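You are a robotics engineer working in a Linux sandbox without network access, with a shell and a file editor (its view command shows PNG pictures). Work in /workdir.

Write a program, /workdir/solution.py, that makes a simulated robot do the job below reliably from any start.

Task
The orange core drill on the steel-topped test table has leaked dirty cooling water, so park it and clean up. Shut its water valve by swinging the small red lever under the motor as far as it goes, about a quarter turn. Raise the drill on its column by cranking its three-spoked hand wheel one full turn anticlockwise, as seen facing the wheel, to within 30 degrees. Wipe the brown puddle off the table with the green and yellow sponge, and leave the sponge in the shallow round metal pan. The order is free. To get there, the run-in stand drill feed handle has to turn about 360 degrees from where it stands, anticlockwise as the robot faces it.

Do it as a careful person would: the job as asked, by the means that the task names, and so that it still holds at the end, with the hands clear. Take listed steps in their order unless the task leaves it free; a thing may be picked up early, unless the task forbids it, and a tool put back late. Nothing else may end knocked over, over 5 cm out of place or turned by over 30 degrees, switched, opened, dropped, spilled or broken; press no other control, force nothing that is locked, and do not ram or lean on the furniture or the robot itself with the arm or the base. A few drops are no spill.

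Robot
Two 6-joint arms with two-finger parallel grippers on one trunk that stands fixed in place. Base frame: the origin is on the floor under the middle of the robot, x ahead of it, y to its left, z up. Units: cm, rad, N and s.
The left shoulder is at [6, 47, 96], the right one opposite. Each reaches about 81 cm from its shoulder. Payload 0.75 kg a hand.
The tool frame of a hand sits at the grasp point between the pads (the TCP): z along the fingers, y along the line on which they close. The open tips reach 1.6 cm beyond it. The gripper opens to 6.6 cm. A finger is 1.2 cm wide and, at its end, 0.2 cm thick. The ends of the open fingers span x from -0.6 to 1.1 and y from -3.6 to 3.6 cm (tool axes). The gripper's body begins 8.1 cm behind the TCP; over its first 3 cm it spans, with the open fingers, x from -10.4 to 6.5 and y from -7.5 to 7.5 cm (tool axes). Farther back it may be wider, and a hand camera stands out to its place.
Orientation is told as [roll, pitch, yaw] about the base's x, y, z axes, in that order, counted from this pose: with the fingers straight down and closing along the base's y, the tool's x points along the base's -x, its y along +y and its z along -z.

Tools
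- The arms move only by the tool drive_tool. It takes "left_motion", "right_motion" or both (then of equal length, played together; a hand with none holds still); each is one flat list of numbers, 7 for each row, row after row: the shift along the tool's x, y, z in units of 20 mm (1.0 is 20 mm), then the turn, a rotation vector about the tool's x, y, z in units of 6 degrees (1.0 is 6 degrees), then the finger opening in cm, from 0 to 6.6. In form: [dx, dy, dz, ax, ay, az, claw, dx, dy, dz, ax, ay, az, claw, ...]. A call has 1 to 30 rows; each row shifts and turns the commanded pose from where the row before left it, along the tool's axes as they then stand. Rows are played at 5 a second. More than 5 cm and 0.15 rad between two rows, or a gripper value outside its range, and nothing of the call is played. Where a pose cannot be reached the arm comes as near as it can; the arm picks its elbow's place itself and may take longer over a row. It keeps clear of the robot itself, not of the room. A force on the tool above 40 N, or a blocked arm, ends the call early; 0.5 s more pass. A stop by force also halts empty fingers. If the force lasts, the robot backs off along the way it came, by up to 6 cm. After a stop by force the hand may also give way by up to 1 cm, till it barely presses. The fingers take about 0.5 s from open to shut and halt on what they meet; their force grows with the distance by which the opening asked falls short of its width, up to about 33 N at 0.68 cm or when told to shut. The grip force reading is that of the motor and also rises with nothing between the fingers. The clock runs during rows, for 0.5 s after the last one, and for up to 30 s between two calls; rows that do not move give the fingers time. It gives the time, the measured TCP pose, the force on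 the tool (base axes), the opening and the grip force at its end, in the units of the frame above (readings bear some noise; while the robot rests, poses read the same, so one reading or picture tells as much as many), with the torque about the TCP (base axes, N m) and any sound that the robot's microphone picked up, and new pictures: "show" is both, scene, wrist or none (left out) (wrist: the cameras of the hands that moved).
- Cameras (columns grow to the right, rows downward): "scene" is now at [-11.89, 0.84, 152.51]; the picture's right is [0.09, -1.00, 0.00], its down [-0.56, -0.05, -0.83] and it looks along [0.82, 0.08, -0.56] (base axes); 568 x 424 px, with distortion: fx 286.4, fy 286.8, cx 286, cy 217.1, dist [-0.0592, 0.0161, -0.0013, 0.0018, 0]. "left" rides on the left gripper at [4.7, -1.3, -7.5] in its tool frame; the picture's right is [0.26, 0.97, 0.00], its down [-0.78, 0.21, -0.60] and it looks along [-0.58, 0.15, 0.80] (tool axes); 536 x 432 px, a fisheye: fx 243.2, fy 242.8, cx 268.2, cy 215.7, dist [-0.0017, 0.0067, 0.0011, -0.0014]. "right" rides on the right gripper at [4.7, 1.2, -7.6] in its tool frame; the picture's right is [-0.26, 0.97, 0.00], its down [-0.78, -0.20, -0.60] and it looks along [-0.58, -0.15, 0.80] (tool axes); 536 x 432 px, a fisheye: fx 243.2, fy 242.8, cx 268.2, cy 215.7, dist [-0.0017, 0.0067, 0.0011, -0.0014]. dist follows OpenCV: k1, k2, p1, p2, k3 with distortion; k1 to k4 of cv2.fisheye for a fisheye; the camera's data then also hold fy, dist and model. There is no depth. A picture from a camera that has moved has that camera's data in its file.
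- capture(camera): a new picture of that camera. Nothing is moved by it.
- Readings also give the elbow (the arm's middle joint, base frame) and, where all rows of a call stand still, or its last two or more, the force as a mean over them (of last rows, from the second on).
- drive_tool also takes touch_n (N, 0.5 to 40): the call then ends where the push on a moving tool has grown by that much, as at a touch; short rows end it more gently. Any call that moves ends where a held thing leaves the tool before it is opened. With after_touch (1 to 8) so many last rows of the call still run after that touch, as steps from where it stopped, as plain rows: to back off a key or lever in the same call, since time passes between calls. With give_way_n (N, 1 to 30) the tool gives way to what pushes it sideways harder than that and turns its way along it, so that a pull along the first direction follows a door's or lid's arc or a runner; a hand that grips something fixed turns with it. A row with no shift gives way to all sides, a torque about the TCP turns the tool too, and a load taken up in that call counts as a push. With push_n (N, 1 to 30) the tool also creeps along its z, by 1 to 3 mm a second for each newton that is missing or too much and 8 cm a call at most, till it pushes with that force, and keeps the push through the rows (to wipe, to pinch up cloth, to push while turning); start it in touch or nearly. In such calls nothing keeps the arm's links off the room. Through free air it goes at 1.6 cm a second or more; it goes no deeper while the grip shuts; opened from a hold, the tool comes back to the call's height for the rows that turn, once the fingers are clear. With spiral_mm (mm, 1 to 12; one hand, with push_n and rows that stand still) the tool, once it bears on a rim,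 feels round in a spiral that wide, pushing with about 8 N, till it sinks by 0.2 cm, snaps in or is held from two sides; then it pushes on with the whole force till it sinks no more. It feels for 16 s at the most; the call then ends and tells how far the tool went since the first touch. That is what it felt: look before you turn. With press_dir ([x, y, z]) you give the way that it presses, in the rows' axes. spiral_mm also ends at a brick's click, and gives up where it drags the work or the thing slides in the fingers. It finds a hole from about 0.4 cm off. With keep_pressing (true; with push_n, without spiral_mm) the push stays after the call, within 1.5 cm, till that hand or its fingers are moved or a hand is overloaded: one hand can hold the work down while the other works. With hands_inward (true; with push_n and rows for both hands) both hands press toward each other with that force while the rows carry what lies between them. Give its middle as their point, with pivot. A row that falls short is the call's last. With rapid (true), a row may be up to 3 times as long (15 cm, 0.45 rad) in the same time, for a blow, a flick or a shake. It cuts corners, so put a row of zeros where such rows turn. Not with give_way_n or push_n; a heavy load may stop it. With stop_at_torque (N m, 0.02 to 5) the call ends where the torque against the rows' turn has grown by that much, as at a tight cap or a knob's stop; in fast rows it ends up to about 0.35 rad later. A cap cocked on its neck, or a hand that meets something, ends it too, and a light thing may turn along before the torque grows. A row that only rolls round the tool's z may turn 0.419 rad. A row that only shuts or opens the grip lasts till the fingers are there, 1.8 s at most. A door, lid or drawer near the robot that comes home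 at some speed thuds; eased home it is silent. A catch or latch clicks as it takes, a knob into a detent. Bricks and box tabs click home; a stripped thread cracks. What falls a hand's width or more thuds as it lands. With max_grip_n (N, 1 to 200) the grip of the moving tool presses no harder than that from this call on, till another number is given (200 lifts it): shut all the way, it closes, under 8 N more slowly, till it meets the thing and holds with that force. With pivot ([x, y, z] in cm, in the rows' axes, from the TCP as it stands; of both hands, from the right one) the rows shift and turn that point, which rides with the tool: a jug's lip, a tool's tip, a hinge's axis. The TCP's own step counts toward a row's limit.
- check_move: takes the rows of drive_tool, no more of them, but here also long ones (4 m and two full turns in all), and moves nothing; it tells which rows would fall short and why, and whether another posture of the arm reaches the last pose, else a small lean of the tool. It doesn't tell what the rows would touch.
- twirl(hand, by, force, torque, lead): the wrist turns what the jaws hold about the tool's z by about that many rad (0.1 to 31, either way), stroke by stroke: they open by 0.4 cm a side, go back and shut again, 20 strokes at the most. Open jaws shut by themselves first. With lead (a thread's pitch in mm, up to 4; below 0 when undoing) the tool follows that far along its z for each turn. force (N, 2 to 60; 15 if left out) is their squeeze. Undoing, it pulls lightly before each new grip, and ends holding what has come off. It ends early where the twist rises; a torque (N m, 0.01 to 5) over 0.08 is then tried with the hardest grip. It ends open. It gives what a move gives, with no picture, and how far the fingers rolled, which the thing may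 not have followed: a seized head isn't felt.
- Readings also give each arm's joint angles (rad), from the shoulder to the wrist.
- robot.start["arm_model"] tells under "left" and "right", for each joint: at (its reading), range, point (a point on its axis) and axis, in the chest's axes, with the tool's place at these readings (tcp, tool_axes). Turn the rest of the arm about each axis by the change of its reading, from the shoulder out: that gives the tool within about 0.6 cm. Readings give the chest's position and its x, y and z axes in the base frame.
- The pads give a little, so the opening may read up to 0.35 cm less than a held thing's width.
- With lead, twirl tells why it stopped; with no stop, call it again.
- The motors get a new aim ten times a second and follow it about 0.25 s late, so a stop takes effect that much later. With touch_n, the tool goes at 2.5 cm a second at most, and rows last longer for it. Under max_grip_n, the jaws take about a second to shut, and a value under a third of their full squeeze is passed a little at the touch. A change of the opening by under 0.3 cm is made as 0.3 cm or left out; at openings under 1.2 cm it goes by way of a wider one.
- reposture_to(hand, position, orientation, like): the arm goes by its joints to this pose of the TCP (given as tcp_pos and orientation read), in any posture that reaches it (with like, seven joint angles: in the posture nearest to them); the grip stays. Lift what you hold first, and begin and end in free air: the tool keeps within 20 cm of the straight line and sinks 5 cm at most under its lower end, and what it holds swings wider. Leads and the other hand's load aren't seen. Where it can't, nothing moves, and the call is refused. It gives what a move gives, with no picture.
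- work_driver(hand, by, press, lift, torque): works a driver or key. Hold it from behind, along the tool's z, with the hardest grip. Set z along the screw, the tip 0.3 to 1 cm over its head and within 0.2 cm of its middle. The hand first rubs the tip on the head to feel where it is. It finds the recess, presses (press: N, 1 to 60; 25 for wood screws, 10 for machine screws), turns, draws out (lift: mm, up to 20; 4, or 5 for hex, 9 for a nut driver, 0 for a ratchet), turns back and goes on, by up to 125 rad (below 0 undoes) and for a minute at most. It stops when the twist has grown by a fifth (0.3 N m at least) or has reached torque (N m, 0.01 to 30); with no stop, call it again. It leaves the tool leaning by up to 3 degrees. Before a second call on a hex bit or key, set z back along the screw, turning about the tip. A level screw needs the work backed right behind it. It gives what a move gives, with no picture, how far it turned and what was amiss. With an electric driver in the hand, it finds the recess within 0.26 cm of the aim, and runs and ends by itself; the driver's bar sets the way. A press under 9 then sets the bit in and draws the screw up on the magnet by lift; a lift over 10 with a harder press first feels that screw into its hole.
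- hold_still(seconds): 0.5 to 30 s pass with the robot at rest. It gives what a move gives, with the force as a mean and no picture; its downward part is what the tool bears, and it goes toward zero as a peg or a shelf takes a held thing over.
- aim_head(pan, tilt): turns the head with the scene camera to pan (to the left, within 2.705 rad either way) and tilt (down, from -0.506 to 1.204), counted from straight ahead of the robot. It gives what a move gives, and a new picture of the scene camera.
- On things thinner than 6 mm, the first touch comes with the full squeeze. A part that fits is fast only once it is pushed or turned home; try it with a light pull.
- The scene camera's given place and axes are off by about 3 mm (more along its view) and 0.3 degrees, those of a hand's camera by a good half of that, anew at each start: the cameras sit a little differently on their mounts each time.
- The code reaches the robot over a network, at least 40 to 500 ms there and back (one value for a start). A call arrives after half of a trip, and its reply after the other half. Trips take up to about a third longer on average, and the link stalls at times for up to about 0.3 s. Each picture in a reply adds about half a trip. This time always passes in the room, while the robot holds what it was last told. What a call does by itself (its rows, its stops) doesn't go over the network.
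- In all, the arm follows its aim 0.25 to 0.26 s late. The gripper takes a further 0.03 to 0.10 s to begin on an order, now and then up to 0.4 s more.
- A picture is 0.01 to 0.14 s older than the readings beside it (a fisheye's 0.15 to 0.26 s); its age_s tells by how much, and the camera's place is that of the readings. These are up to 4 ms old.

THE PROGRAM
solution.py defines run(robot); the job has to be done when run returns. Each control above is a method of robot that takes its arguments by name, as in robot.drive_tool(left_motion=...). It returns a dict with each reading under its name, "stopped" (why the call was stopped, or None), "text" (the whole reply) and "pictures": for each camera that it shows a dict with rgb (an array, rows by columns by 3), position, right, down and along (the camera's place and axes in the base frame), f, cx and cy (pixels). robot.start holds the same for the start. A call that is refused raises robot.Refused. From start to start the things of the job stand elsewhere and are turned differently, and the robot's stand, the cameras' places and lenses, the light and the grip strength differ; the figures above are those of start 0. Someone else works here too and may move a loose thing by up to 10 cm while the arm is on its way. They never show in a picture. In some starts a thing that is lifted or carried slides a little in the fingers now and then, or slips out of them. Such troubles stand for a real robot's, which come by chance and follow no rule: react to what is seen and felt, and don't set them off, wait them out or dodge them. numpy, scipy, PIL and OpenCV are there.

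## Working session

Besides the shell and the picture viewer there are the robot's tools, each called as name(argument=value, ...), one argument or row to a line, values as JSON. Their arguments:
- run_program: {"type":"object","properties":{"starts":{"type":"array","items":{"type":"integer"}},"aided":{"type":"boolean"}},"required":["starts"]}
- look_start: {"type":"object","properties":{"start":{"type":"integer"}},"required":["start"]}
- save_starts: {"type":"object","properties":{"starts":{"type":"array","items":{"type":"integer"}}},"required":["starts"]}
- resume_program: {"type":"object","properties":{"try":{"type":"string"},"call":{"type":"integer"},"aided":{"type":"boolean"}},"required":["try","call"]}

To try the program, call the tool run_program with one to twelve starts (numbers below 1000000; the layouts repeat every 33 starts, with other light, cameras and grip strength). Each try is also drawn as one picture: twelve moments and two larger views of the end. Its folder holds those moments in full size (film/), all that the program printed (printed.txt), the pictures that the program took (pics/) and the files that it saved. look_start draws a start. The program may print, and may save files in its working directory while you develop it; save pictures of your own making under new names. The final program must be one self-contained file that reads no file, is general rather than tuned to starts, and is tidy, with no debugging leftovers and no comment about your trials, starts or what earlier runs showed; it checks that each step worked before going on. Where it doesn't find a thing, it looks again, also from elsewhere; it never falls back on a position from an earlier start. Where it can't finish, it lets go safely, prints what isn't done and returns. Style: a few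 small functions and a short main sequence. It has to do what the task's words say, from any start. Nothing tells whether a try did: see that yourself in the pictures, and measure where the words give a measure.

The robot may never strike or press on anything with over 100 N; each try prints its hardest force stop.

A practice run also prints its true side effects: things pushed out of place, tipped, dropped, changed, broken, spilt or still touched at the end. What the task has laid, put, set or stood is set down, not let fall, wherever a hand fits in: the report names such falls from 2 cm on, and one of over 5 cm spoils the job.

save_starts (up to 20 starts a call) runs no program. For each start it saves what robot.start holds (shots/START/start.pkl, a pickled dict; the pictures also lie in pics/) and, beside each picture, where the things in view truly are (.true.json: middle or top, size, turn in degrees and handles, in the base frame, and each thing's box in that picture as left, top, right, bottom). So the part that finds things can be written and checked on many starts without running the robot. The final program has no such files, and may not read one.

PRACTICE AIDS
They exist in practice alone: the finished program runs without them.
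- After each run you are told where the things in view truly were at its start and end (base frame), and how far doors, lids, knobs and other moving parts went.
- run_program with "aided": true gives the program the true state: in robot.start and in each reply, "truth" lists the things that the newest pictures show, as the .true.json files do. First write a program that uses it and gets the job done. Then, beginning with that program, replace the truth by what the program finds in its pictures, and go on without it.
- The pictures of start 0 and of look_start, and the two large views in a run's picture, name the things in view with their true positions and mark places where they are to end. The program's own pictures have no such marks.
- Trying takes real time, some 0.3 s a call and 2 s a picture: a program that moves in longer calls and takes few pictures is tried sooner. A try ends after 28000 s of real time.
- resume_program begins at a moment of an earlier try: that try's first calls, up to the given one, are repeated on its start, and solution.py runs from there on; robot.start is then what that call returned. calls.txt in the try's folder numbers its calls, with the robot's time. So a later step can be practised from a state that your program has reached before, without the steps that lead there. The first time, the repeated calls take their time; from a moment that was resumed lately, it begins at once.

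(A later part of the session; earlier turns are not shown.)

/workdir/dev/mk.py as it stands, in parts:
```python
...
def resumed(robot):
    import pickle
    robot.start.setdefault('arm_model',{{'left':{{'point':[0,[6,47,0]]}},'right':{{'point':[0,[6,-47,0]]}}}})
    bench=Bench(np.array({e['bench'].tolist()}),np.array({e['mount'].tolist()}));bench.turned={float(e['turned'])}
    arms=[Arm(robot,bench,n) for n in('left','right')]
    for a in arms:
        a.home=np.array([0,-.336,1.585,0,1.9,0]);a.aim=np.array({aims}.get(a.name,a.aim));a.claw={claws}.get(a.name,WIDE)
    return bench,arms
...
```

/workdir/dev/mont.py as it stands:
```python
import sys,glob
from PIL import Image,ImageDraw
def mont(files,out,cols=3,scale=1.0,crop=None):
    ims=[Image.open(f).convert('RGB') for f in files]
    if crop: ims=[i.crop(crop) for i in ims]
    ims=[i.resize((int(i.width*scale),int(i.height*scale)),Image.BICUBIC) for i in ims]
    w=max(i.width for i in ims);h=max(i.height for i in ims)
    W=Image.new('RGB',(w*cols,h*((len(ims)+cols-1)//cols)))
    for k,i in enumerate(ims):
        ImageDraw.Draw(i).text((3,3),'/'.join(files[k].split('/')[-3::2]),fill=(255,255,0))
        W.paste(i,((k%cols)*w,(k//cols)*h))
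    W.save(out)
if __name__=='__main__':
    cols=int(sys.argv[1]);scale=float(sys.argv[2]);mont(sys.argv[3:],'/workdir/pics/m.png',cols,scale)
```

run_program(
  starts=[0,6,20,28],
  aided=true,
)

```text
start 0: the program ran to its end; ended at 91 s after 62 calls; force stops 4, the hardest at 44 N; side effects: sponge was laid on the spill, not wiped over it; picture: runs/014_start0/film.png
truly, at the start (base frame, cm): run-in stand drill water valve middle [73.3, -32.5, 92.1], turned to 80.0 degrees (shut 0.0, open 80.0); run-in stand drill feed handle middle [66.2, -24.2, 108.5], turned to 0.1 degrees (shut 0.0, open 360.0); sponge middle [65.9, 25.9, 73.6]; drip pan middle [51.5, 28.0, 73.5], turned -90.0 degrees
truly, at the end (base frame, cm): run-in stand drill water valve middle [73.3, -32.5, 98.2], turned to 80.0 degrees (shut 0.0, open 80.0); run-in stand drill feed handle middle [66.2, -24.2, 114.6], turned to -249.6 degrees (shut 0.0, open 360.0); sponge middle [65.9, 25.9, 73.6]; drip pan middle [51.5, 28.0, 73.5], turned -90.0 degrees; run-in stand drill carriage middle [75.0, -31.3, 116.6], slid to 6.1 (shut 0.0, open 26.0); run-in stand drill carriage lock middle [75.0, -13.4, 115.1], turned to -0.0 degrees (shut 0.0, open 180.0); run-in stand drill spindle middle [75.0, -38.0, 94.1], turned to 0.0 degrees (shut 0.0, open 360.0); run-in stand drill switch middle [75.3, -26.2, 129.4], turned to -25.0 degrees (shut -25.0, open 25.0); run-in stand drill cord middle [84.4, -15.7, 88.1]
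truly, parts that move: run-in stand drill water valve turns from 0 (shut) to 80 (open) degrees: 80 at the start, 80 to 80 on the way, 80 at the end; run-in stand drill feed handle turns from 0 (shut) to 360 (open) degrees: 0.1 at the start, -250.2 to 1.6 on the way, -249.6 at the end; run-in stand drill switch turns from -25 (shut) to 25 (open) degrees: -25 at the start, -25 to -25 on the way, -25 at the end; run-in stand drill carriage slides from 0 (shut) to 260 (open) mm: -0 at the start, -0.4 to 61.1 on the way, 61 at the end; run-in stand drill carriage lock turns from 0 (shut) to 180 (open) degrees: 0 at the start, 0 to 0 on the way, -0 at the end; run-in stand drill spindle turns from 0 (shut) to 360 (open) degrees: 0 at the start, 0 to 0 on the way, 0 at the end
stroke           n5 at [-11.3 -10.4 122.5] lag [-1.8  1.9  4.4] F [ -5  -9 -16] op 1.8 q [ 28  32  70  53 -78 -12] wheel -198   
   lead 5.6 turned 191.5 [ 0.3  0.1 -1.6] dq [ 1.6 -2.7 -1.  -4.4  0.2 -0. ] |F| 19 [0.38, -0.07, -0.47]
 67.9 r crank<stroke           n5 at [-11.1  -6.5 125.6] lag [-1.8  3.4  2.8] F [ -8 -15 -12] op 1.8 q [ 27  32  70  37 -74 -21] wheel -219   
   lead 6.3 turned 210.5 [ 0.4  0.2 -2. ] dq [ 2.7 -1.8 -0.6 -3.6  1.3 -0. ] |F| 21 [0.3, -0.28, -0.34]
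 69.5 r crank<stroke           n5 at [-10.9  -2.1 127.1] lag [-1.6  4.3  0.8] F [-15 -21  -6] op 1.8 q [ 27  32  70  23 -67 -30] wheel -240   
   lead 6.6 turned 230.0 [ 0.5  0.2 -2.5] dq [ 3.4 -0.6 -0.1 -2.9  1.6 -0. ] |F| 27 [0.25, -0.36, -0.22]
 71.2 r crank<stroke           n5 at [-10.8   0.2 127.3] lag [-1.5  4.5 -0.3] F [-17 -23  -6] op 1.8 q [ 27  32  70  17 -64 -34] wheel -250   
   lead 6.8 turned 239.5 [ 0.5  0.3 -2.8] dq [ 3.4  0.   0.1 -2.9  1.5 -0.3] |F| 29 [0.34, -0.51, -0.02]
 72.7 r crank<stroke           n4 at [-10.8   0.1 127.3] lag [-0.   0.1 -0. ] F [1 1 7] op 1.8 q [ 27  32  70  17 -64 -34] wheel -250   
 74.3 r grip<stroke            n3 at [-10.6   0.2 126.6] lag [-0.3 -0.1  0.7] F [0 0 3] op 6.6 q [ 27  33  70  17 -64 -34]    
 75.9 r stroke                 n5 at [-14.1   0.4 118.5] lag [-1.2 -0.5  2.9] F [19 10 -5] op 6.6 q [ 29  31  88  17 -77 -31]    
TURNED 239.5 -250.2 wall 193
 80.2 r stroke                 n1 at [-16.   -7.5 107.5] lag [-0.2 -0.4  2.9] F [ 0  1 -8] op 6.6 q [ 35  28  67 117 -78  14]    took 4.3
 82.8 r stroke                 n8 at [-13.9  -9.3 107.3] lag [ 2.3 -2.8 -0.1] F [3 3 1] op 6.6 q [ 32  28  67 118 -74  16]  stopped in row 8 (right hand): the force on the tool passed its limit at 40 N (the reading  
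 84.2 r settle<stroke          n4 at [-13.8  -9.3 107.2] lag [ 2.2 -2.8 -0. ] F [2 2 0] op 6.6 q [ 32  28  67 118 -74  17]  stopped in row 4 (right hand): the force on the tool passed its limit at 40 N (the reading  
 85.1 r settle<stroke          n1 at [-13.8  -9.3 107.2] lag [0. 0. 0.] F [ 0  2 -1] op 6.6 q [ 32  28  67 118 -74  16]    
 86.8 r grip<stroke            n3 at [-13.8  -9.3 107.2] lag [0. 0. 0.] F [3 2 1] op 0.0 q [ 32  29  67 118 -74  16]    
 88.8 r grip<stroke            n3 at [-13.8  -9.3 107.2] lag [0. 0. 0.] F [-2  0 -1] op 6.6 q [ 32  29  67 118 -74  16]    
 90.5 r stroke                 n5 at [-18.   -5.2 109.2] lag [-0.3  0.1  1.3] F [13  9 -1] op 6.6 q [ 38  26  67 119 -81  16]    
TURNED 239.5 -249.6 wall 223

start 6: the program crashed; ended at 4 s after 2 calls; force stops 0; side effects: sponge was laid on the spill, not wiped over it; picture: runs/014_start6/film.png
truly, at the start (base frame, cm): run-in stand drill water valve middle [25.3, -71.3, 92.1], turned to 80.0 degrees (shut 0.0, open 80.0); run-in stand drill feed handle middle [26.2, -60.4, 108.5], turned to 0.1 degrees (shut 0.0, open 360.0); sponge middle [61.3, -22.1, 73.6]; drip pan middle [52.7, -13.1, 73.5], turned -135.0 degrees; run-in stand drill carriage lock middle [40.0, -59.0, 109.0], turned to 0.0 degrees (shut 0.0, open 180.0); run-in stand drill carriage middle [27.4, -71.6, 110.5], slid to -0.0 (shut 0.0, open 26.0); run-in stand drill plug middle [55.7, -50.1, 86.0], turned -135.0 degrees; run-in stand drill cord middle [46.6, -67.5, 84.8]; run-in stand drill spindle middle [22.6, -76.4, 88.0], turned to 0.0 degrees (shut 0.0, open 360.0)
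truly, at the end (base frame, cm): run-in stand drill water valve middle [25.3, -71.3, 92.1], turned to 80.0 degrees (shut 0.0, open 80.0); run-in stand drill feed handle middle [26.2, -60.4, 108.5], turned to 0.1 degrees (shut 0.0, open 360.0); sponge middle [61.3, -22.1, 73.6]; drip pan middle [52.7, -13.1, 73.5], turned -135.0 degrees; run-in stand drill carriage lock middle [40.0, -59.0, 109.0], turned to 0.0 degrees (shut 0.0, open 180.0); run-in stand drill switch middle [31.2, -68.2, 123.3], turned to -25.0 degrees (shut -25.0, open 25.0); run-in stand drill carriage middle [27.4, -71.6, 110.5], slid to -0.0 (shut 0.0, open 26.0); run-in stand drill plug middle [55.7, -50.1, 86.0], turned -135.0 degrees; run-in stand drill cord middle [46.6, -67.5, 84.8]; run-in stand volts dial middle [60.1, -37.2, 77.8], turned to 0.0 degrees (shut 0.0, open 180.0)
truly, parts that move: run-in stand drill water valve turns from 0 (shut) to 80 (open) degrees: 80 at the start, 80 to 80 on the way, 80 at the end; run-in stand drill feed handle turns from 0 (shut) to 360 (open) degrees: 0.1 at the start, 0.1 to 0.1 on the way, 0.1 at the end; run-in stand drill carriage lock turns from 0 (shut) to 180 (open) degrees: 0 at the start, 0 to 0 on the way, 0 at the end; run-in stand drill carriage slides from 0 (shut) to 260 (open) mm: -0 at the start, -0 to -0 on the way, -0 at the end; run-in stand drill spindle turns from 0 (shut) to 360 (open) degrees: 0 at the start, 0 to 0 on the way, 0 at the end; run-in stand volts dial turns from 0 (shut) to 180 (open) degrees: 0 at the start, 0 to 0 on the way, 0 at the end; run-in stand drill switch turns from -25 (shut) to 25 (open) degrees: -25 at the start, -25 to -25 on the way, -25 at the end
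  3.5 r stroke                 n1 at [-10.9  25.  115.7] lag [-1.1 -4.6  4. ] F [7 8 6] op 6.6 q [  6 -33 123  12  26 -17]    took 3.5
Traceback (most recent call last):
  File "solution.py", line 545, in run
    stroke(arm)
    ~~~~~~^^^^^
  File "solution.py", line 492, in stroke
    arm.travel(grasp @ BACK, way)
    ~~~~~~~~~~^^^^^^^^^^^^^^^^^^^
  File "solution.py", line 513, in travel
    try: _travel(s, goal, *a, **kw)
         ~~~~~~~^^^^^^^^^^^^^^^^^^^
  File "solution.py", line 339, in travel
    self.read(self.robot.reposture_to(
              ~~~~~~~~~~~~~~~~~~~~~~~^
Refused: it found no way there; nothing moved

start 20: the program ran to its end; ended at 104 s after 65 calls; force stops 2, the hardest at 53 N; side effects: sponge was laid on the spill, not wiped over it; picture: runs/014_start20/film.png
truly, at the start (base frame, cm): run-in stand drill water valve middle [78.3, -32.5, 92.1], turned to 80.0 degrees (shut 0.0, open 80.0); run-in stand drill feed handle middle [71.2, -24.2, 108.5], turned to 0.1 degrees (shut 0.0, open 360.0); sponge middle [73.8, 27.7, 73.6]; drip pan middle [56.5, 28.0, 73.5], turned -90.0 degrees
truly, at the end (base frame, cm): run-in stand drill feed handle middle [71.2, -24.2, 115.4], turned to -280.9 degrees (shut 0.0, open 360.0); sponge middle [73.8, 27.7, 73.6]; drip pan middle [56.5, 28.0, 73.5], turned -90.0 degrees; run-in stand drill carriage lock middle [80.0, -13.4, 115.9], turned to 0.0 degrees (shut 0.0, open 180.0); run-in stand drill switch middle [80.3, -26.2, 130.1], turned to -25.0 degrees (shut -25.0, open 25.0); run-in stand drill carriage middle [80.0, -31.3, 117.4], slid to 6.86 (shut 0.0, open 26.0); run-in stand drill cord middle [89.3, -15.7, 88.6]
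truly, parts that move: run-in stand drill water valve turns from 0 (shut) to 80 (open) degrees: 80 at the start, 80 to 80 on the way, 80 at the end; run-in stand drill feed handle turns from 0 (shut) to 360 (open) degrees: 0.1 at the start, -281.2 to 0.4 on the way, -280.9 at the end; run-in stand drill carriage slides from 0 (shut) to 260 (open) mm: -0 at the start, -0.1 to 68.7 on the way, 68.6 at the end; run-in stand drill switch turns from -25 (shut) to 25 (open) degrees: -25 at the start, -25 to -25 on the way, -25 at the end; run-in stand drill carriage lock turns from 0 (shut) to 180 (open) degrees: 0 at the start, 0 to 0 on the way, 0 at the end; run-in stand drill spindle turns from 0 (shut) to 360 (open) degrees: 0 at the start, 0 to 0 on the way, 0 at the end; run-in stand volts dial turns from 0 (shut) to 180 (open) degrees: 0 at the start, 0 to 0 on the way, 0 at the end
at [-11.9   3.2 132. ] lag [-0.6  5.7 -3.5] F [ 10 -14  22] op 1.9 q [ 23  41  44  -2 -44 -25] wheel -256   
   lead 4.9 turned 251.0 [ 0.5 -0.2  2.1] dq [ 4.   2.3  0.7 -2.8  0.7  0.9] |F| 28 [0.65, -0.52, -0.22]
 81.8 r crank<stroke           n5 at [-11.8   4.1 131.8] lag [-0.2  8.7 -7.2] F [1 1 4] op 1.9 q [ 22  41  44  -6 -42 -24] wheel -259 stopped in row 4 (right hand): the force on the tool passed its limit at 53 N (the reading  
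   lead 16.8 turned 254.0 [ 0.5 -0.1  2. ] dq [-0.  -0.2  0.2  0.1 -0.1 -0. ] |F| 4 [-0.32, 0.36, 0.06]
 82.8 r crank<stroke           n1 at [-11.8   4.  131.8] lag [0.  0.1 0. ] F [19  8 10] op 1.9 q [ 22  41  44  -6 -43 -24] wheel -259   
 84.5 r grip<stroke            n3 at [-11.9   4.  131.8] lag [ 0.1  0.1 -0.1] F [-8 -3 -3] op 6.6 q [ 22  41  44  -6 -43 -24]    
 86.4 r stroke                 n5 at [-15.3   2.2 125.2] lag [-0.8 -0.4  1.5] F [22  9  0] op 6.6 q [ 22  32  72  -5 -61 -26]    
TURNED 254.0 -258.5 wall 212
 88.3 r stroke                 n1 at [-16.3   2.8 125.6] lag [-0.4 -0.1  0.7] F [3 1 5] op 6.6 q [ 25  32  73   5 -63 -30]    took 1.9
 91.8 r stroke                 n8 at [-12.1   4.6 130.5] lag [-0.2 -0.4  1.1] F [-25 -12  -6] op 6.6 q [ 25  42  46   6 -46 -31]    
 93.0 r settle<stroke          n2 at [-12.1   4.2 131.2] lag [-0.4 -0.4  1.4] F [-23 -11  -6] op 6.6 q [ 25  42  45   5 -45 -31]    
 94.9 r grip<stroke            n3 at [-12.1   4.  131.5] lag [-0.4 -0.2  1.1] F [-7 -4  0] op 2.1 q [ 25  42  44   6 -46 -31]    
 97.7 r crank<stroke           n9 at [-12.2   8.7 129.6] lag [ 0.2  3.8 -4.8] F [18 -2 30] op 2.1 q [ 25  42  43 -16 -37 -27] wheel -276   
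   lead 1.7 turned 271.5 [ 0.  -0.1  1.5] dq [ 2.4  2.5  1.8 -2.1  0.7  0.8] |F| 34 [0.3, -0.41, 0.22]
 99.1 r crank<stroke           n5 at [-12.2  10.  128.7] lag [ 0.7  5.3 -8.7] F [1 1 2] op 2.1 q [ 25  42  43 -21 -35 -25] wheel -281 stopped in row 3 (right hand): the force on the tool passed its limit at 41 N (the reading  
   lead 11.9 turned 277.0 [-0.  -0.1  1.2] dq [ 0.  -0.2  0.3  0.  -0.2  0.1] |F| 3 [-0.52, 0.48, -0.17]
100.1 r crank<stroke           n1 at [-12.2   9.9 128.7] lag [ 0.   0.1 -0. ] F [5 3 3] op 2.1 q [ 25  42  43 -20 -35 -25] wheel -281   
101.8 r grip<stroke            n3 at [-12.3   9.8 128.9] lag [ 0.1  0.1 -0.2] F [1 1 1] op 6.6 q [ 25  42  43 -20 -36 -25]    
103.6 r stroke                 n5 at [-15.9   6.4 123.5] lag [-0.6 -0.1  1.2] F [22 10  0] op 6.6 q [ 23  31  74 -16 -53 -30]    
TURNED 277.0 -280.9 wall 250

start 28: the program ran to its end; ended at 82 s after 53 calls; force stops 4, the hardest at 42 N; side effects: sponge was laid on the spill, not wiped over it; picture: runs/014_start28/film.png
truly, at the start (base frame, cm): run-in stand drill water valve middle [74.9, 35.9, 92.1], turned to 80.0 degrees (shut 0.0, open 80.0); run-in stand drill feed handle middle [63.9, 36.8, 108.5], turned to 0.1 degrees (shut 0.0, open 360.0); sponge middle [24.1, 76.2, 73.6]; drip pan middle [16.6, 63.3, 73.5], turned -45.0 degrees; run-in stand drill carriage lock middle [62.5, 50.6, 109.0], turned to 0.0 degrees (shut 0.0, open 180.0); run-in stand drill plug middle [53.6, 66.3, 86.0], turned -45.0 degrees; run-in stand drill switch middle [71.7, 41.8, 123.3], turned to -25.0 degrees (shut -25.0, open 25.0)
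truly, at the end (base frame, cm): run-in stand drill water valve middle [74.9, 35.9, 95.3], turned to 80.0 degrees (shut 0.0, open 80.0); run-in stand drill feed handle middle [63.9, 36.8, 111.7], turned to -129.5 degrees (shut 0.0, open 360.0); sponge middle [24.1, 76.2, 73.6]; drip pan middle [16.6, 63.3, 73.5], turned -45.0 degrees; run-in stand drill carriage middle [75.2, 38.0, 113.7], slid to 3.17 (shut 0.0, open 26.0); run-in stand drill spindle middle [79.9, 33.2, 91.2], turned to 0.0 degrees (shut 0.0, open 360.0); run-in stand drill carriage lock middle [62.5, 50.6, 112.2], turned to -0.0 degrees (shut 0.0, open 180.0); run-in stand drill switch middle [71.7, 41.8, 126.4], turned to -25.0 degrees (shut -25.0, open 25.0); run-in stand drill cord middle [70.8, 55.9, 86.3]
truly, parts that move: run-in stand drill water valve turns from 0 (shut) to 80 (open) degrees: 80 at the start, 80 to 80 on the way, 80 at the end; run-in stand drill feed handle turns from 0 (shut) to 360 (open) degrees: 0.1 at the start, -129.8 to 0.1 on the way, -129.5 at the end; run-in stand drill carriage lock turns from 0 (shut) to 180 (open) degrees: 0 at the start, 0 to 0 on the way, -0 at the end; run-in stand drill switch turns from -25 (shut) to 25 (open) degrees: -25 at the start, -25 to -25 on the way, -25 at the end; run-in stand drill carriage slides from 0 (shut) to 260 (open) mm: -0 at the start, -0 to 31.7 on the way, 31.7 at the end; run-in stand volts dial turns from 0 (shut) to 180 (open) degrees: 0 at the start, 0 to 0 on the way, 0 at the end; run-in stand drill spindle turns from 0 (shut) to 360 (open) degrees: 0 at the start, 0 to 0 on the way, 0 at the end
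] lag [0.1 2.8 5.9] F [  5 -12  -8] op 2.1 q [-25  36  67 150  52 -89] wheel -73   
   lead 3.1 turned 73.5 [0.  0.  0.4] dq [ 0.9 -3.7 -1.5  0.5  2.2  0.8] |F| 15 [-0.26, 0.46, -0.38]
 55.6 l crank<stroke           n5 at [-12.   -6.6 125.2] lag [0.6 2.8 3.6] F [  6 -13   3] op 2.2 q [ -24   36   66  150   69 -100] wheel -94 stopped in row 5 (left hand): the force on the tool passed its limit at 40 N (the readings  
   lead 1.7 turned 95.5 [-0.1 -0.   0.3] dq [-0.  -0.2  0.3  0.   0.1 -0.1] |F| 15 [-0.18, -0.41, 0.16]
 56.7 l crank<stroke           n1 at [-12.   -6.6 125.2] lag [-0.  0.  0.] F [  6 -13   5] op 2.2 q [ -24   36   66  150   69 -100] wheel -94   
 58.4 l grip<stroke            n3 at [-12.   -6.6 125.2] lag [-0.  0.  0.] F [0 2 0] op 6.6 q [ -24   36   66  149   69 -100]    
 60.3 l stroke                 n5 at [-15.9  -4.9 119. ] lag [-0.4  0.6  1.2] F [  8 -20  -3] op 6.6 q [ -28   33   82  149   82 -103]    
TURNED 95.5 -94.4 wall 145
 65.9 l stroke                 n1 at [-16.2  -4.8 103. ] lag [ 0.2 -0.1  1.6] F [-5 12 -4] op 6.6 q [-29  25  74  43  51  70]    took 5.6
 69.3 l stroke                 n7 at [-11.7  -7.4  99.1] lag [ 0.3 -0.2  1. ] F [-8 20 -2] op 6.6 q [-25  34  66  42  47  73]    
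 70.5 l settle<stroke          n2 at [-11.4  -7.8  99.8] lag [ 0.3 -0.1  1.2] F [-7 17 -2] op 6.6 q [-25  34  65  42  47  73]    
 72.4 l grip<stroke            n3 at [-11.2  -7.6  99.8] lag [ 0.1 -0.3  1.3] F [-8 17  0] op 2.1 q [-24  34  65  42  47  73]    
 74.8 l crank<stroke           n7 at [-10.9 -11.3 103.6] lag [-1.8 -1.4  3.8] F [-6 20 -1] op 1.9 q [-24  34  64  47  33  56] wheel -116   
   lead -0.3 turned 116.0 [ 0.6 -0.1 -2. ] dq [-1.5 -2.1 -1.   0.8 -2.5 -0.6] |F| 21 [0.01, 0.4, 0.28]
 76.7 l crank<stroke           n5 at [-10.5 -12.9 106.7] lag [-2.  -1.7  6.7] F [-3  9 -2] op 1.9 q [-23  34  64  59  25  37] wheel -130 stopped in row 5 (left hand): the force on the tool passed its limit at 42 N (the readings  
   lead 4.6 turned 129.0 [ 1.  -0.  -1.9] dq [-0.  -0.2  0.3 -0.2 -0.   0.1] |F| 9 [-0.15, -0.52, -0.27]
 77.8 l crank<stroke           n1 at [-10.6 -12.9 106.7] lag [ 0. -0.  0.] F [-2  8 -2] op 1.9 q [-23  34  64  58  25  38] wheel -130   
 79.6 l grip<stroke            n3 at [-10.5 -12.9 106.7] lag [-0.  -0.1  0. ] F [ 2 -2  1] op 6.6 q [-23  34  64  59  26  37]    
 81.5 l stroke                 n5 at [-14.8  -8.5 107.9] lag [-0.3  0.3  1.2] F [  7 -19  -1] op 6.6 q [-26  21  81  68  26  27]    
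TURNED 129.0 -129.5 wall 188
```

```bash
cd /workdir; sed -i 's/stopped in row \(.*\)(.*passed its limit at/STOP \1/; s/(the reading.*//' runs/014*/printed.txt; head -22 runs/014_start0/printed.txt | cut -c1-170; echo; head -40 runs/014_start20/printed.txt | cut -c1-170;echo; head -32 runs/014_start28/printed.txt | cut -c1-170
```

```text
 12.8 r stroke                 n1 at [-16.3  -7.8 102.1] lag [ 0.1 -0.1  2.5] F [-4 -1 -6] op 6.6 q [ 35  29  76 115 -74  24]    took 12.8
 15.5 r stroke                 n8 at [-11.9 -12.1 100.7] lag [ 0.4 -0.1  0.8] F [-17  -7   0] op 6.6 q [ 28  32  74 114 -67  23]    
 16.3 r settle<stroke          n1 at [-11.6 -12.1 101. ] lag [ 0.4 -0.2  1.3] F [-16  -6  -1] op 6.6 q [ 28  32  73 113 -66  24]    
 17.1 r settle<stroke          n1 at [-11.5 -12.2 101.3] lag [ 0.3 -0.1  1.4] F [-14  -7  -3] op 6.6 q [ 28  32  73 113 -66  24]    
 18.8 r grip<stroke            n3 at [-11.4 -12.3 101.4] lag [ 0.2 -0.   1.3] F [-12  -7  -1] op 1.8 q [ 28  33  72 113 -66  24]    
 20.8 r crank<stroke           n7 at [-11.5 -14.  105.7] lag [-0.6 -1.8  4.5] F [  2  -1 -16] op 1.8 q [ 28  33  72  99 -73  17] wheel -17   
   lead 2.1 turned 17.0 [ 0.2  0.  -1.2] dq [-1.  -3.1 -0.7 -2.9 -2.5 -0.8] |F| 17 [0.64, 0.05, 0.45]
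 22.6 r crank<stroke           n5 at [-11.5 -14.3 110.7] lag [-1.1 -1.2  5.1] F [  5  -2 -16] op 1.8 q [ 28  33  72  84 -79   9] wheel -38   
   lead 3.1 turned 35.5 [ 0.2 -0.1 -1.2] dq [-0.5 -3.5 -0.8 -3.5 -2.2 -0.7] |F| 17 [0.51, 0.28, 0.47]
 24.2 r crank<stroke           n5 at [-11.4 -13.  115.7] lag [-1.6  0.1  5.2] F [ 12   0 -13] op 1.8 q [ 28  34  72  67 -81   1] wheel -58   
   lead 4.2 turned 54.0 [ 0.2  0.1 -1.3] dq [ 0.3 -3.5 -0.8 -4.2 -1.4 -0.7] |F| 17 [0.59, 0.52, 0.32]
 25.9 r crank<stroke           n5 at [-11.3 -10.2 119.9] lag [-1.8  1.7  4.6] F [ -6  -9 -17] op 1.8 q [ 28  34  73  51 -81  -9] wheel -80   
   lead 4.9 turned 73.0 [ 0.3  0.1 -1.6] dq [ 1.4 -3.  -0.9 -4.4 -0.2  0.2] |F| 20 [0.32, 0.03, -0.46]
 27.5 r crank<stroke           n5 at [-11.1  -6.4 122.8] lag [-1.9  3.4  3.3] F [-17 -19 -15] op 1.8 q [ 27  34  73  36 -77 -18] wheel -100   
   lead 5.9 turned 91.5 [ 0.4  0.1 -2. ] dq [ 2.7 -2.2 -0.8 -4.   1.2  0.1] |F| 30 [0.24, -0.31, -0.3]
 29.1 r crank<stroke           n5 at [-10.9  -1.9 124.2] lag [-1.8  4.4  1.2] F [-11 -20  -7] op 1.8 q [ 27  34  73  21 -72 -28] wheel -121   
   lead 6.3 turned 111.0 [ 0.5  0.1 -2.5] dq [ 3.4 -0.9 -0.3 -3.   1.8  0.1] |F| 24 [0.2, -0.37, -0.33]
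 30.8 r crank<stroke           n5 at [-10.9   0.1 124.4] lag [-1.6  4.6  0.2] F [ -4 -18  -2] op 1.8 q [ 27  33  73  16 -68 -32] wheel -130   
   lead 6.6 turned 119.5 [ 0.5  0.2 -2.7] dq [ 3.4 -0.3 -0.1 -3.3  1.9  0.1] |F| 19 [0.26, -0.43, -0.04]
 32.2 r crank<stroke           n4 at [-10.9   0.  124.4] lag [0.  0.1 0. ] F [-10  -6   6] op 1.8 q [ 27  34  73  16 -69 -31] wheel -130   
 33.9 r grip<stroke            n3 at [-10.6   0.2 123.6] lag [-0.3 -0.1  0.8] F [-8 -4  1] op 6.6 q [ 27  34  73  16 -69 -31]    
 35.5 r stroke                 n5 at [-14.1   0.2 115.5] lag [-1.1 -0.4  2.9] F [18 10 -6] op 6.6 q [ 29  34  90  16 -82 -30]    

  9.9 r stroke                 n1 at [-16.3  -7.8 103.7] lag [ 0.2 -0.1  0.9] F [-20 -12  -3] op 6.6 q [ 32  36  62 116 -73  17]    took 9.9
 13.2 r stroke                 n7 at [-12.  -12.2 100.3] lag [0.4 0.  1.1] F [-21  -9  -2] op 6.6 q [ 25  42  57 116 -67  15]    
 14.4 r settle<stroke          n2 at [-11.3 -12.1 101.5] lag [ 0.1 -0.   1. ] F [-23 -11  -3] op 6.6 q [ 25  43  54 116 -67  14]    
 16.1 r grip<stroke            n3 at [-11.3 -11.9 101.2] lag [ 0.1 -0.2  1.3] F [-16  -7   0] op 2.1 q [ 25  43  54 116 -67  14]    
 18.6 r crank<stroke           n8 at [-11.4 -13.7 105.7] lag [-0.8 -2.   5.2] F [ 13   4 -14] op 2.1 q [ 26  43  54 101 -72   9] wheel -19   
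   lead 2.1 turned 17.0 [ 0.2 -0.1 -1.5] dq [-1.  -3.1 -1.3 -3.  -2.4 -1.2] |F| 19 [0.66, 0.04, 0.64]
 20.4 r crank<stroke           n5 at [-11.4 -14.  110.5] lag [-1.4 -1.2  5.8] F [ -5  -9 -18] op 2.1 q [ 26  44  54  85 -75   1] wheel -38   
   lead 3.8 turned 34.5 [ 0.2  0.1 -1.5] dq [-0.4 -3.5 -1.3 -3.7 -2.3 -1. ] |F| 21 [0.63, 0.3, 0.77]
 22.3 r crank<stroke           n5 at [-11.3 -12.9 115.4] lag [-1.9  0.1  5.9] F [-15 -15 -19] op 2.1 q [ 26  44  54  69 -75  -7] wheel -58   
   lead 4.9 turned 53.0 [ 0.3  0.1 -1.6] dq [ 0.5 -3.6 -1.2 -4.3 -1.5 -0.2] |F| 28 [0.83, 0.73, 0.61]
 24.1 r crank<stroke           n5 at [-11.1 -10.1 119.6] lag [-2.2  1.8  5.2] F [  2  -6 -14] op 2.1 q [ 25  45  54  53 -74 -15] wheel -78   
   lead 5.6 turned 72.0 [ 0.4  0.2 -1.9] dq [ 1.6 -3.4 -0.8 -4.5 -0.4  0.8] |F| 15 [0.57, 0.31, -0.5]
 26.0 r crank<stroke           n5 at [-11.   -6.3 122.6] lag [-2.2  3.5  3.7] F [-18 -18 -14] op 2.1 q [ 25  45  54  37 -69 -22] wheel -99   
   lead 6.0 turned 91.5 [ 0.5  0.1 -2.2] dq [ 2.7 -2.4 -0.6 -3.8  0.8  0.6] |F| 29 [0.41, -0.04, -0.49]
 27.9 r crank<stroke           n5 at [-10.8  -2.  124.1] lag [-1.9  4.7  1.5] F [  2 -12  -5] op 2.1 q [ 24  44  54  21 -63 -29] wheel -118   
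   lead 6.7 turned 110.5 [ 0.5  0.2 -2.6] dq [ 3.6 -1.2 -0.2 -2.8  1.7  0.1] |F| 13 [0.43, -0.35, -0.39]
 29.7 r crank<stroke           n5 at [-10.8   0.2 124.3] lag [-1.8  5.   0.4] F [ -5 -17  -1] op 2.1 q [ 24  44  54  15 -60 -32] wheel -128   
   lead 6.7 turned 120.0 [ 0.5  0.2 -2.8] dq [ 3.7 -0.5 -0.  -2.7  1.8  0.1] |F| 18 [0.47, -0.56, -0.22]
 31.4 r crank<stroke           n4 at [-10.8   0.2 124.3] lag [-0.  0.  0.] F [-11  -5   4] op 2.1 q [ 24  44  54  15 -60 -32] wheel -128   
 33.2 r grip<stroke            n3 at [-10.6   0.3 123.7] lag [-0.2 -0.1  0.6] F [-1  0  3] op 6.6 q [ 24  45  54  15 -60 -32]    
 35.1 r stroke                 n5 at [-14.    0.4 115.2] lag [-1.2 -0.5  3.3] F [21 10 -5] op 6.6 q [ 26  42  75  15 -76 -30]    
TURNED 120.0 -127.9 wall 95
 38.0 r stroke                 n1 at [-15.5   0.5 120. ] lag [-1.2 -0.5  3.6] F [ 0 -1 -9] op 6.6 q [ 27  38  74  17 -74 -27]    took 2.9
 41.3 r stroke                 n7 at [-11.9   0.3 128. ] lag [-0.4 -0.3  1.1] F [-24 -12  -5] op 6.6 q [ 25  42  51  18 -58 -30]    
 42.5 r settle<stroke          n2 at [-11.8   0.1 128. ] lag [-1.  -0.5  2.1] F [-14  -6  -6] op 6.6 q [ 25  42  51  18 -58 -30]    
 43.8 r settle<stroke          n2 at [-11.9   0.1 128.3] lag [-1.4 -0.6  2.9] F [ 2  1 -2] op 6.6 q [ 25  42  50  18 -58 -30]    
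 45.0 r settle<stroke          n1 at [-12.    0.1 128.5] lag [-1.8 -0.6  3.5] F [ 6  2 -3] op 6.6 q [ 25  42  50  18 -58 -30]    
 46.1 r settle<stroke          n1 at [-12.2   0.1 128.8] lag [-2.  -0.7  3.8] F [10  4 -3] op 6.6 q [ 25  42  50  18 -58 -30]    
 48.0 r grip<stroke            n3 at [-12.4   0.2 128.9] lag [-1.8 -0.9  3.7] F [14  7 -1] op 2.2 q [ 25  42  50  18 -58 -30]    
 50.6 r crank<stroke           n9 at [-12.3   5.1 128.2] lag [-0.2  4.2 -3.3] F [-24 -25   7] op 2.1 q [ 25  41  51   1 -50 -33] wheel -142   
   lead 1.7 turned 137.5 [-0.  -0.1  1.6] dq [ 2.8  2.1  0.7 -1.8  1.4  1.1] |F| 35 [0.27, -0.56, -0.33]
 52.5 r crank<stroke           n5 at [-12.3  10.1 125.7] lag [ 0.3  3.3 -5.1] F [23  4 28] op 2.2 q [ 25  42  50 -16 -41 -33] wheel -161   
   lead 1.7 turned 157.5 [-0.2 -0.1  1.3] dq [ 2.1  2.8  1.6 -1.9  1.1  1.4] |F| 37 [0.3, -0.55, 0.0]
 54.4 r crank<stroke           n5 at [-12.3  14.2 121.1] lag [ 0.8  1.6 -5.7] F [-10  -7  21] op 2.2 q [ 26  42  50 -38 -33 -29] wheel -183   
   lead 0.0 turned 180.0 [-0.3 -0.   1. ] dq [ 0.8  2.9  1.9 -1.3  0.7  1.5] |F| 24 [0.05, -0.5, 0.15]
 56.4 r crank<stroke           n6 at [-12.3  16.1 115.5] lag [ 1.1  0.2 -5.5] F [-5 -2 20] op 2.1 q [ 26  42  51 -66 -28 -18] wheel -204   
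   lead -2.1 turned 203.0 [-0.3 -0.   0.8] dq [-0.1  3.   1.6 -1.1  1.1  0.7] |F| 21 [0.08, -0.23, 0.27]
 58.6 r crank<stroke           n6 at [-12.3  15.9 110.1] lag [ 1.2 -0.8 -4.9] F [-8 -5 21] op 2.1 q [ 25  42  51 -99 -26  -2] wheel -224   
   lead -2.4 turned 223.5 [-0.2  0.1  0.9] dq [-0.8  3.   0.9 -1.8  0.6  1.5] |F| 23 [0.27, -0.31, 0.26]
 60.4 r crank<stroke           n5 at [-12.3  14.6 106.5] lag [ 1.2 -1.6 -4.7] F [-28  -9  18] op 2.1 q [  25   42   51 -127  -28   13] wheel -238   

  7.0 l stroke                 n1 at [-16.4  -7.6 103.6] lag [ 0.2 -0.3  1. ] F [-6 15 -1] op 6.6 q [-28  23  84  64  31  33]    took 7.0
 10.4 l stroke                 n7 at [-11.9 -12.  100.4] lag [ 0.3 -0.2  1.1] F [-8 19  0] op 6.6 q [-25  35  69  57  29  41]    
 11.8 l settle<stroke          n2 at [-11.6 -12.3 101.2] lag [ 0.3 -0.1  1.4] F [-7 18  1] op 6.6 q [-25  35  68  58  28  41]    
 13.5 l grip<stroke            n3 at [-11.6 -12.3 101.2] lag [ 0.3 -0.1  1.4] F [-8 19  0] op 2.1 q [-25  35  68  58  29  41]    
 16.0 l crank<stroke           n8 at [-11.3 -14.5 106.4] lag [-1.  -0.1  5.4] F [-5 11 -8] op 2.1 q [-24  35  68  93  21  -5] wheel -20   
   lead 0.0 turned 20.0 [ 0.4 -0.  -0.9] dq [-0.6 -3.2 -1.7  1.4 -1.   0.5] |F| 14 [-0.19, 0.28, 0.32]
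 17.3 l crank<stroke           n6 at [-11.2 -14.6 107.2] lag [-0.7  0.6 10.9] F [-3  4  0] op 2.1 q [-24  35  68 100  21 -12] wheel -23 STOP 3  42 N 
   lead 11.9 turned 23.0 [ 0.5 -0.  -0.9] dq [-0.1 -0.2  0.1  0.1 -0.  -0.2] |F| 5 [-0.07, -0.22, -0.33]
 18.4 l crank<stroke           n1 at [-11.3 -14.6 107.2] lag [ 0. -0.  0.] F [-3  3  0] op 2.1 q [-24  35  68 100  21 -12] wheel -23   
 20.1 l grip<stroke            n3 at [-11.2 -14.5 107.1] lag [-0.  -0.1  0.1] F [-2  6  0] op 6.6 q [-24  35  68  99  21 -11]    
 21.9 l stroke                 n5 at [-15.6  -9.6 106.9] lag [-0.3  0.2  1.3] F [  8 -19  -1] op 6.6 q [-27  23  88 110  26 -25]    
TURNED 23.0 -22.6 wall 59
 23.9 l stroke                 n1 at [-16.1  -9.6 106.3] lag [-0.2 -0.   2.2] F [-2  9 -4] op 6.6 q [-28  23  88 106  25 -21]    took 2.0
 27.4 l stroke                 n7 at [-11.9 -14.8 105.9] lag [ 0.1 -0.   1.3] F [-8 17  1] op 6.6 q [-25  35  68  93  21  -7]    
 28.6 l settle<stroke          n2 at [-11.7 -14.9 106.4] lag [0.1 0.1 2.2] F [-6 12 -1] op 6.6 q [-24  35  68  93  20  -6]    
 29.8 l settle<stroke          n1 at [-11.5 -14.9 106.9] lag [-0.2  0.2  2.5] F [-1  7 -1] op 6.6 q [-24  35  67  92  20  -6]    
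 30.9 l settle<stroke          n1 at [-11.6 -15.  107.1] lag [-0.4  0.3  2.6] F [  6 -15  -1] op 6.6 q [-25  35  67  94  21  -8]    
 32.8 l grip<stroke            n3 at [-11.8 -15.  106.8] lag [-0.2  0.3  2.9] F [ 4 -9  0] op 2.1 q [-25  35  67  94  21  -7]    
 35.4 l crank<stroke           n8 at [-11.7 -15.2 111.6] lag [-0.3  1.3  7.4] F [-1  3  0] op 2.1 q [-25  35  68 129  27 -51] wheel -38 STOP 8  40 N 
   lead 3.5 turned 38.0 [ 0.2  0.1 -0.2] dq [-0.  -0.1  0.  -0.1  0.   0.1] |F| 3 [0.0, -0.48, 0.16]
 36.5 l crank<stroke           n1 at [-11.7 -15.2 111.6] lag [ 0.  -0.   0.1] F [-4  7 -3] op 2.1 q [-25  35  68 129  27 -50] wheel -37   
 38.3 l grip<stroke            n3 at [-11.7 -15.2 111.6] lag [ 0.  -0.   0.1] F [-3  5  0] op 6.6 q [-25  35  68 129  27 -50]    
 40.2 l stroke                 n5 at [-16.  -10.4 109.8] lag [-0.3  0.5  1.3] F [  6 -19  -1] op 6.6 q [-27  25  89 136  34 -60]    
TURNED 38.0 -37.2 wall 96
 42.1 l stroke                 n1 at [-16.1 -10.4 108.7] lag [-0.3  0.5  2.7] F [  5 -14  -4] op 6.6 q [-27  24  89 133  31 -56]    took 1.9
 45.5 l stroke                 n7 at [-12.2 -15.4 110.6] lag [0.3 0.  1. ] F [-9 19 -1] op 6.6 q [-25  35  68 123  23 -44]    
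 46.9 l settle<stroke          n2 at [-11.8 -15.6 111.5] lag [0.2 0.2 1.2] F [-9 19  0] op 6.6 q [-25  35  66 121  23 -42]    
 48.7 l grip<stroke            n3 at [-11.8 -15.6 111.5] lag [0.2 0.3 1.1] F [-6 14  1] op 2.1 q [-25  35  66 121  23 -42]    
 51.4 l crank<stroke           n9 at [-11.9 -14.5 116.5] lag [-0.1  2.1  6.8] F [ -7   4 -16] op 2.1 q [-25  36  67 144  36 -75] wheel -54   
   lead 2.4 turned 54.5 [0.1 0.  0.5] dq [ 0.5 -3.9 -1.8  1.4  1.8  0.6] |F| 18 [-0.03, 0.86, -0.34]
 53.3 l crank<stroke           n5 at [-11.9 -11.5 121.2] lag [0.1 2.8 5.9] F [  5 -12  -8] op 2.1 q [-25  36  67 150  52 -89] wheel -73   
   lead 3.1 turned 73.5 [0.  0.  0.4] dq [ 0.9 -3.7 -1.5  0.5  2.2  0.8] |F| 15 [-0.26, 0.46, -0.38]
```

```bash
cd /workdir; grep -n "" runs/014_start20/calls.txt | sed -n 8,20p; cat > dev/e7.py <<'E'
def run(robot):
    bench,(L,R)=resumed(robot)
    rows=[0,0,0,0,0,0,0]
    for k in range(10):
        r=robot.capture(camera='right') if k>7 else robot.drive_tool(right_motion=rows)
        print(r['clock'],r['right_force'],r['right_ft_torque'],np.round(np.degrees(r['right_joint angles']),2).tolist())
E
python3 dev/mk.py e7.py 014_start20 15
```

```text
8:8 14.4 s drive_tool
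9:9 16.1 s drive_tool
10:10 18.6 s drive_tool
11:11 20.4 s drive_tool
12:12 22.3 s drive_tool
13:13 24.1 s drive_tool
14:14 26.0 s drive_tool
15:15 27.9 s drive_tool
16:16 29.7 s drive_tool
17:17 31.4 s drive_tool
18:18 33.2 s drive_tool
19:19 35.1 s drive_tool
20:20 35.5 s capture
```

resume_program(
  try="014_start20",
  call=14,
)

```text
start 20: the program crashed; ended at 35 s after 9 calls; force stops 0; side effects: runner drill feed is still touched; sponge was laid on the spill, not wiped over it; picture: runs/015_start20/film.png
truly, at the start (base frame, cm): run-in stand drill water valve middle [78.3, -32.5, 92.1], turned to 80.0 degrees (shut 0.0, open 80.0); run-in stand drill feed handle middle [71.2, -24.2, 108.5], turned to 0.1 degrees (shut 0.0, open 360.0); sponge middle [73.8, 27.7, 73.6]; drip pan middle [56.5, 28.0, 73.5], turned -90.0 degrees
truly, at the end (base frame, cm): run-in stand drill feed handle middle [71.2, -24.2, 110.9], turned to -100.1 degrees (shut 0.0, open 360.0); sponge middle [73.8, 27.7, 73.6]; drip pan middle [56.5, 28.0, 73.5], turned -90.0 degrees; run-in stand drill switch middle [80.3, -26.2, 125.7], turned to -25.0 degrees (shut -25.0, open 25.0); run-in stand drill carriage middle [80.0, -31.3, 113.0], slid to 2.45 (shut 0.0, open 26.0); run-in stand drill carriage lock middle [80.0, -13.4, 111.4], turned to 0.0 degrees (shut 0.0, open 180.0)
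truly, parts that move: run-in stand drill water valve turns from 0 (shut) to 80 (open) degrees: 80 at the start, 80 to 80 on the way, 80 at the end; run-in stand drill feed handle turns from 0 (shut) to 360 (open) degrees: 0.1 at the start, -100.1 to 0.4 on the way, -100.1 at the end; run-in stand drill carriage slides from 0 (shut) to 260 (open) mm: -0 at the start, -0.1 to 24.5 on the way, 24.5 at the end; run-in stand drill switch turns from -25 (shut) to 25 (open) degrees: -25 at the start, -25 to -25 on the way, -25 at the end; run-in stand drill carriage lock turns from 0 (shut) to 180 (open) degrees: 0 at the start, 0 to 0 on the way, 0 at the end; run-in stand drill spindle turns from 0 (shut) to 360 (open) degrees: 0 at the start, 0 to 0 on the way, 0 at the end
27.0 [-18.8, -19.1, -15.2] [0.4, -0.04, -0.61] [24.69, 44.52, 0.0, 53.92, 36.5, -69.33, -22.4]
28.1 [-19.9, -19.8, -15.0] [0.33, -0.02, -0.59] [24.69, 44.52, 0.0, 53.92, 36.38, -69.21, -22.52]
29.2 [-19.1, -18.7, -13.7] [0.33, -0.08, -0.49] [24.69, 44.58, 0.0, 53.8, 36.21, -69.21, -22.52]
30.2 [-17.8, -17.8, -13.8] [0.3, -0.05, -0.58] [24.69, 44.58, 0.0, 53.8, 36.21, -69.21, -22.57]
31.3 [-16.0, -17.4, -13.4] [0.27, -0.13, -0.55] [24.69, 44.58, 0.0, 53.8, 36.1, -69.1, -22.57]
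32.3 [-15.3, -16.3, -12.4] [0.29, -0.11, -0.56] [24.69, 44.58, 0.0, 53.69, 35.98, -69.1, -22.57]
33.4 [-14.6, -17.5, -13.5] [0.24, -0.16, -0.55] [24.69, 44.58, 0.0, 53.69, 35.98, -69.1, -22.69]
34.4 [-12.3, -15.1, -11.8] [0.21, -0.12, -0.56] [24.69, 44.58, 0.0, 53.69, 35.92, -69.1, -22.69]
Traceback (most recent call last):
  File "solution.py", line 554, in run
    print(r['clock'],r['right_force'],r['right_ft_torque'],np.round(np.degrees(r['right_joint angles']),2).tolist())
          ~^^^^^^^^^
KeyError: 'clock'
```

```bash
cd /workdir; python3 dev/mont.py 4 0.55 $(ls runs/014_start0/pics/*right.png | tail -4) $(ls runs/014_start20/pics/*right.png | tail -4) $(ls runs/014_start28/pics/*left.png | tail -4)
```

```text
(no output)
```

View /workdir/pics/m.png

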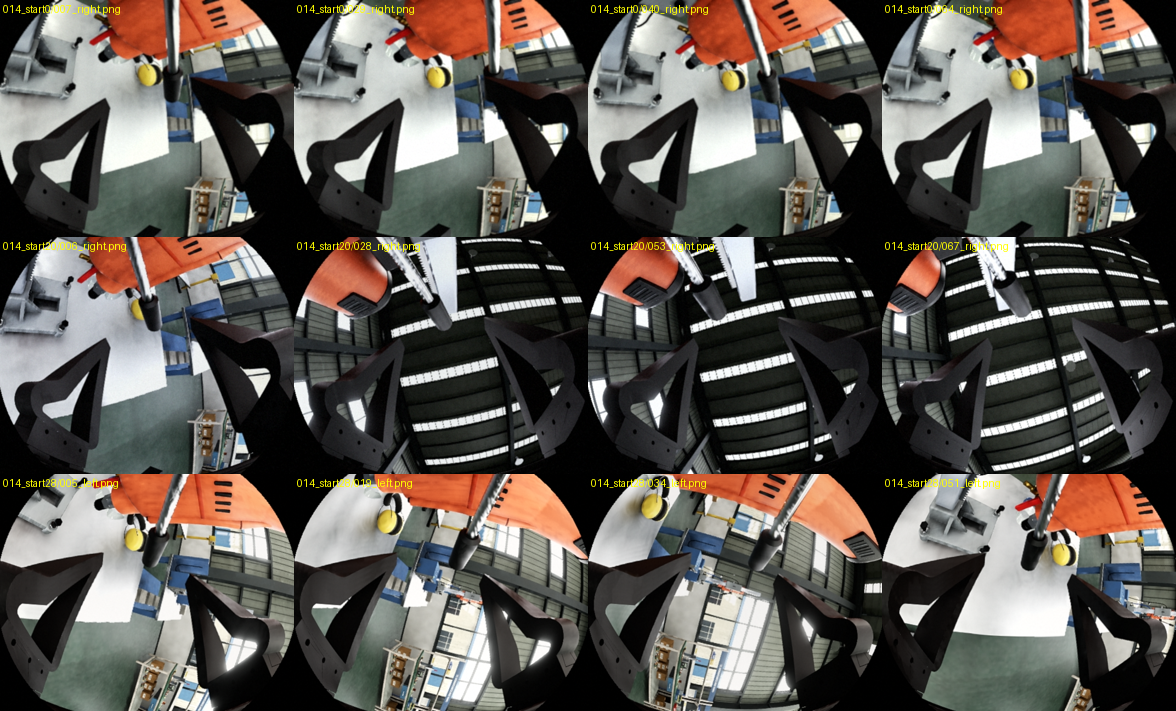

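```bash
cd /workdir; cat dev/cam.py | head -20; cat runs/014_start0/pics/007_right.json | head -c 900; ls runs/014_start0/pics runs/014_start6/pics; grep -c . runs/014_start0/calls.txt
```

```text
import numpy as np,cv2,json
from PIL import Image
def load(path):
    p=json.load(open(path+'.json')); p={k:(np.array(v,float) if isinstance(v,list) else v) for k,v in p.items()}
    p['rgb']=np.array(Image.open(path+'.png').convert('RGB')); return p
def axes(p): return np.array([p['right'],p['down'],p['along']])
def project(p,P):
    c=(np.asarray(P,float)-p['position'])@axes(p).T; k=p['dist']
    if p['model']=='fisheye':
        r=np.hypot(c[...,0],c[...,1])+1e-9; t=np.arctan2(r,c[...,2])
        s=t*(1+k[0]*t**2+k[1]*t**4+k[2]*t**6+k[3]*t**8)/r; x,y=c[...,0]*s,c[...,1]*s
    else:
        u,v=c[...,0]/c[...,2],c[...,1]/c[...,2]; r=u*u+v*v; s=1+k[0]*r+k[1]*r*r+k[4]*r**3
        x=u*s+2*k[2]*u*v+k[3]*(r+2*u*u); y=v*s+k[2]*(r+2*v*v)+2*k[3]*u*v
    return np.stack([p['f']*x+p['cx'],p['fy']*y+p['cy']],-1)
def rays(p,uv):
    K=np.array([[p['f'],0,p['cx']],[0,p['fy'],p['cy']],[0,0,1]]);uv=np.asarray(uv,float).reshape(-1,1,2)
    n=(cv2.fisheye.undistortPoints if p['model']=='fisheye' else cv2.undistortPoints)(uv,K,p['dist']).reshape(-1,2)
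    d=np.c_[n,np.ones(len(n))]@axes(p); return d/np.linalg.norm(d,axis=1,keepdims=True)
def sample(p,P):
{"position": [57.55, -24.48, 107.8], "right": [-0.0604, -0.6305, 0.7738], "down": [-0.9972, 0.0024, -0.0758], "along": [0.0459, -0.7761, -0.6289], "f": 243.2, "cx": 268.2, "cy": 215.7, "fy": 242.8, "dist": [-0.0017, 0.0067, 0.0011, -0.0014], "model": "fisheye", "age_s": 0.184}runs/014_start0/pics:
000_left.json
000_left.png
000_right.json
000_right.png
000_scene.json
000_scene.png
007_right.json
007_right.png
008_scene.json
008_scene.png
026_scene.json
026_scene.png
029_right.json
029_right.png
030_scene.json
030_scene.png
038_scene.json
038_scene.png
040_right.json
040_right.png
041_scene.json
041_scene.png
061_scene.json
061_scene.png
064_right.json
064_right.png
065_scene.json
065_scene.png
073_scene.json
073_scene.png

runs/014_start6/pics:
000_left.json
000_left.png
000_right.json
000_right.png
000_scene.json
000_scene.png
62
```

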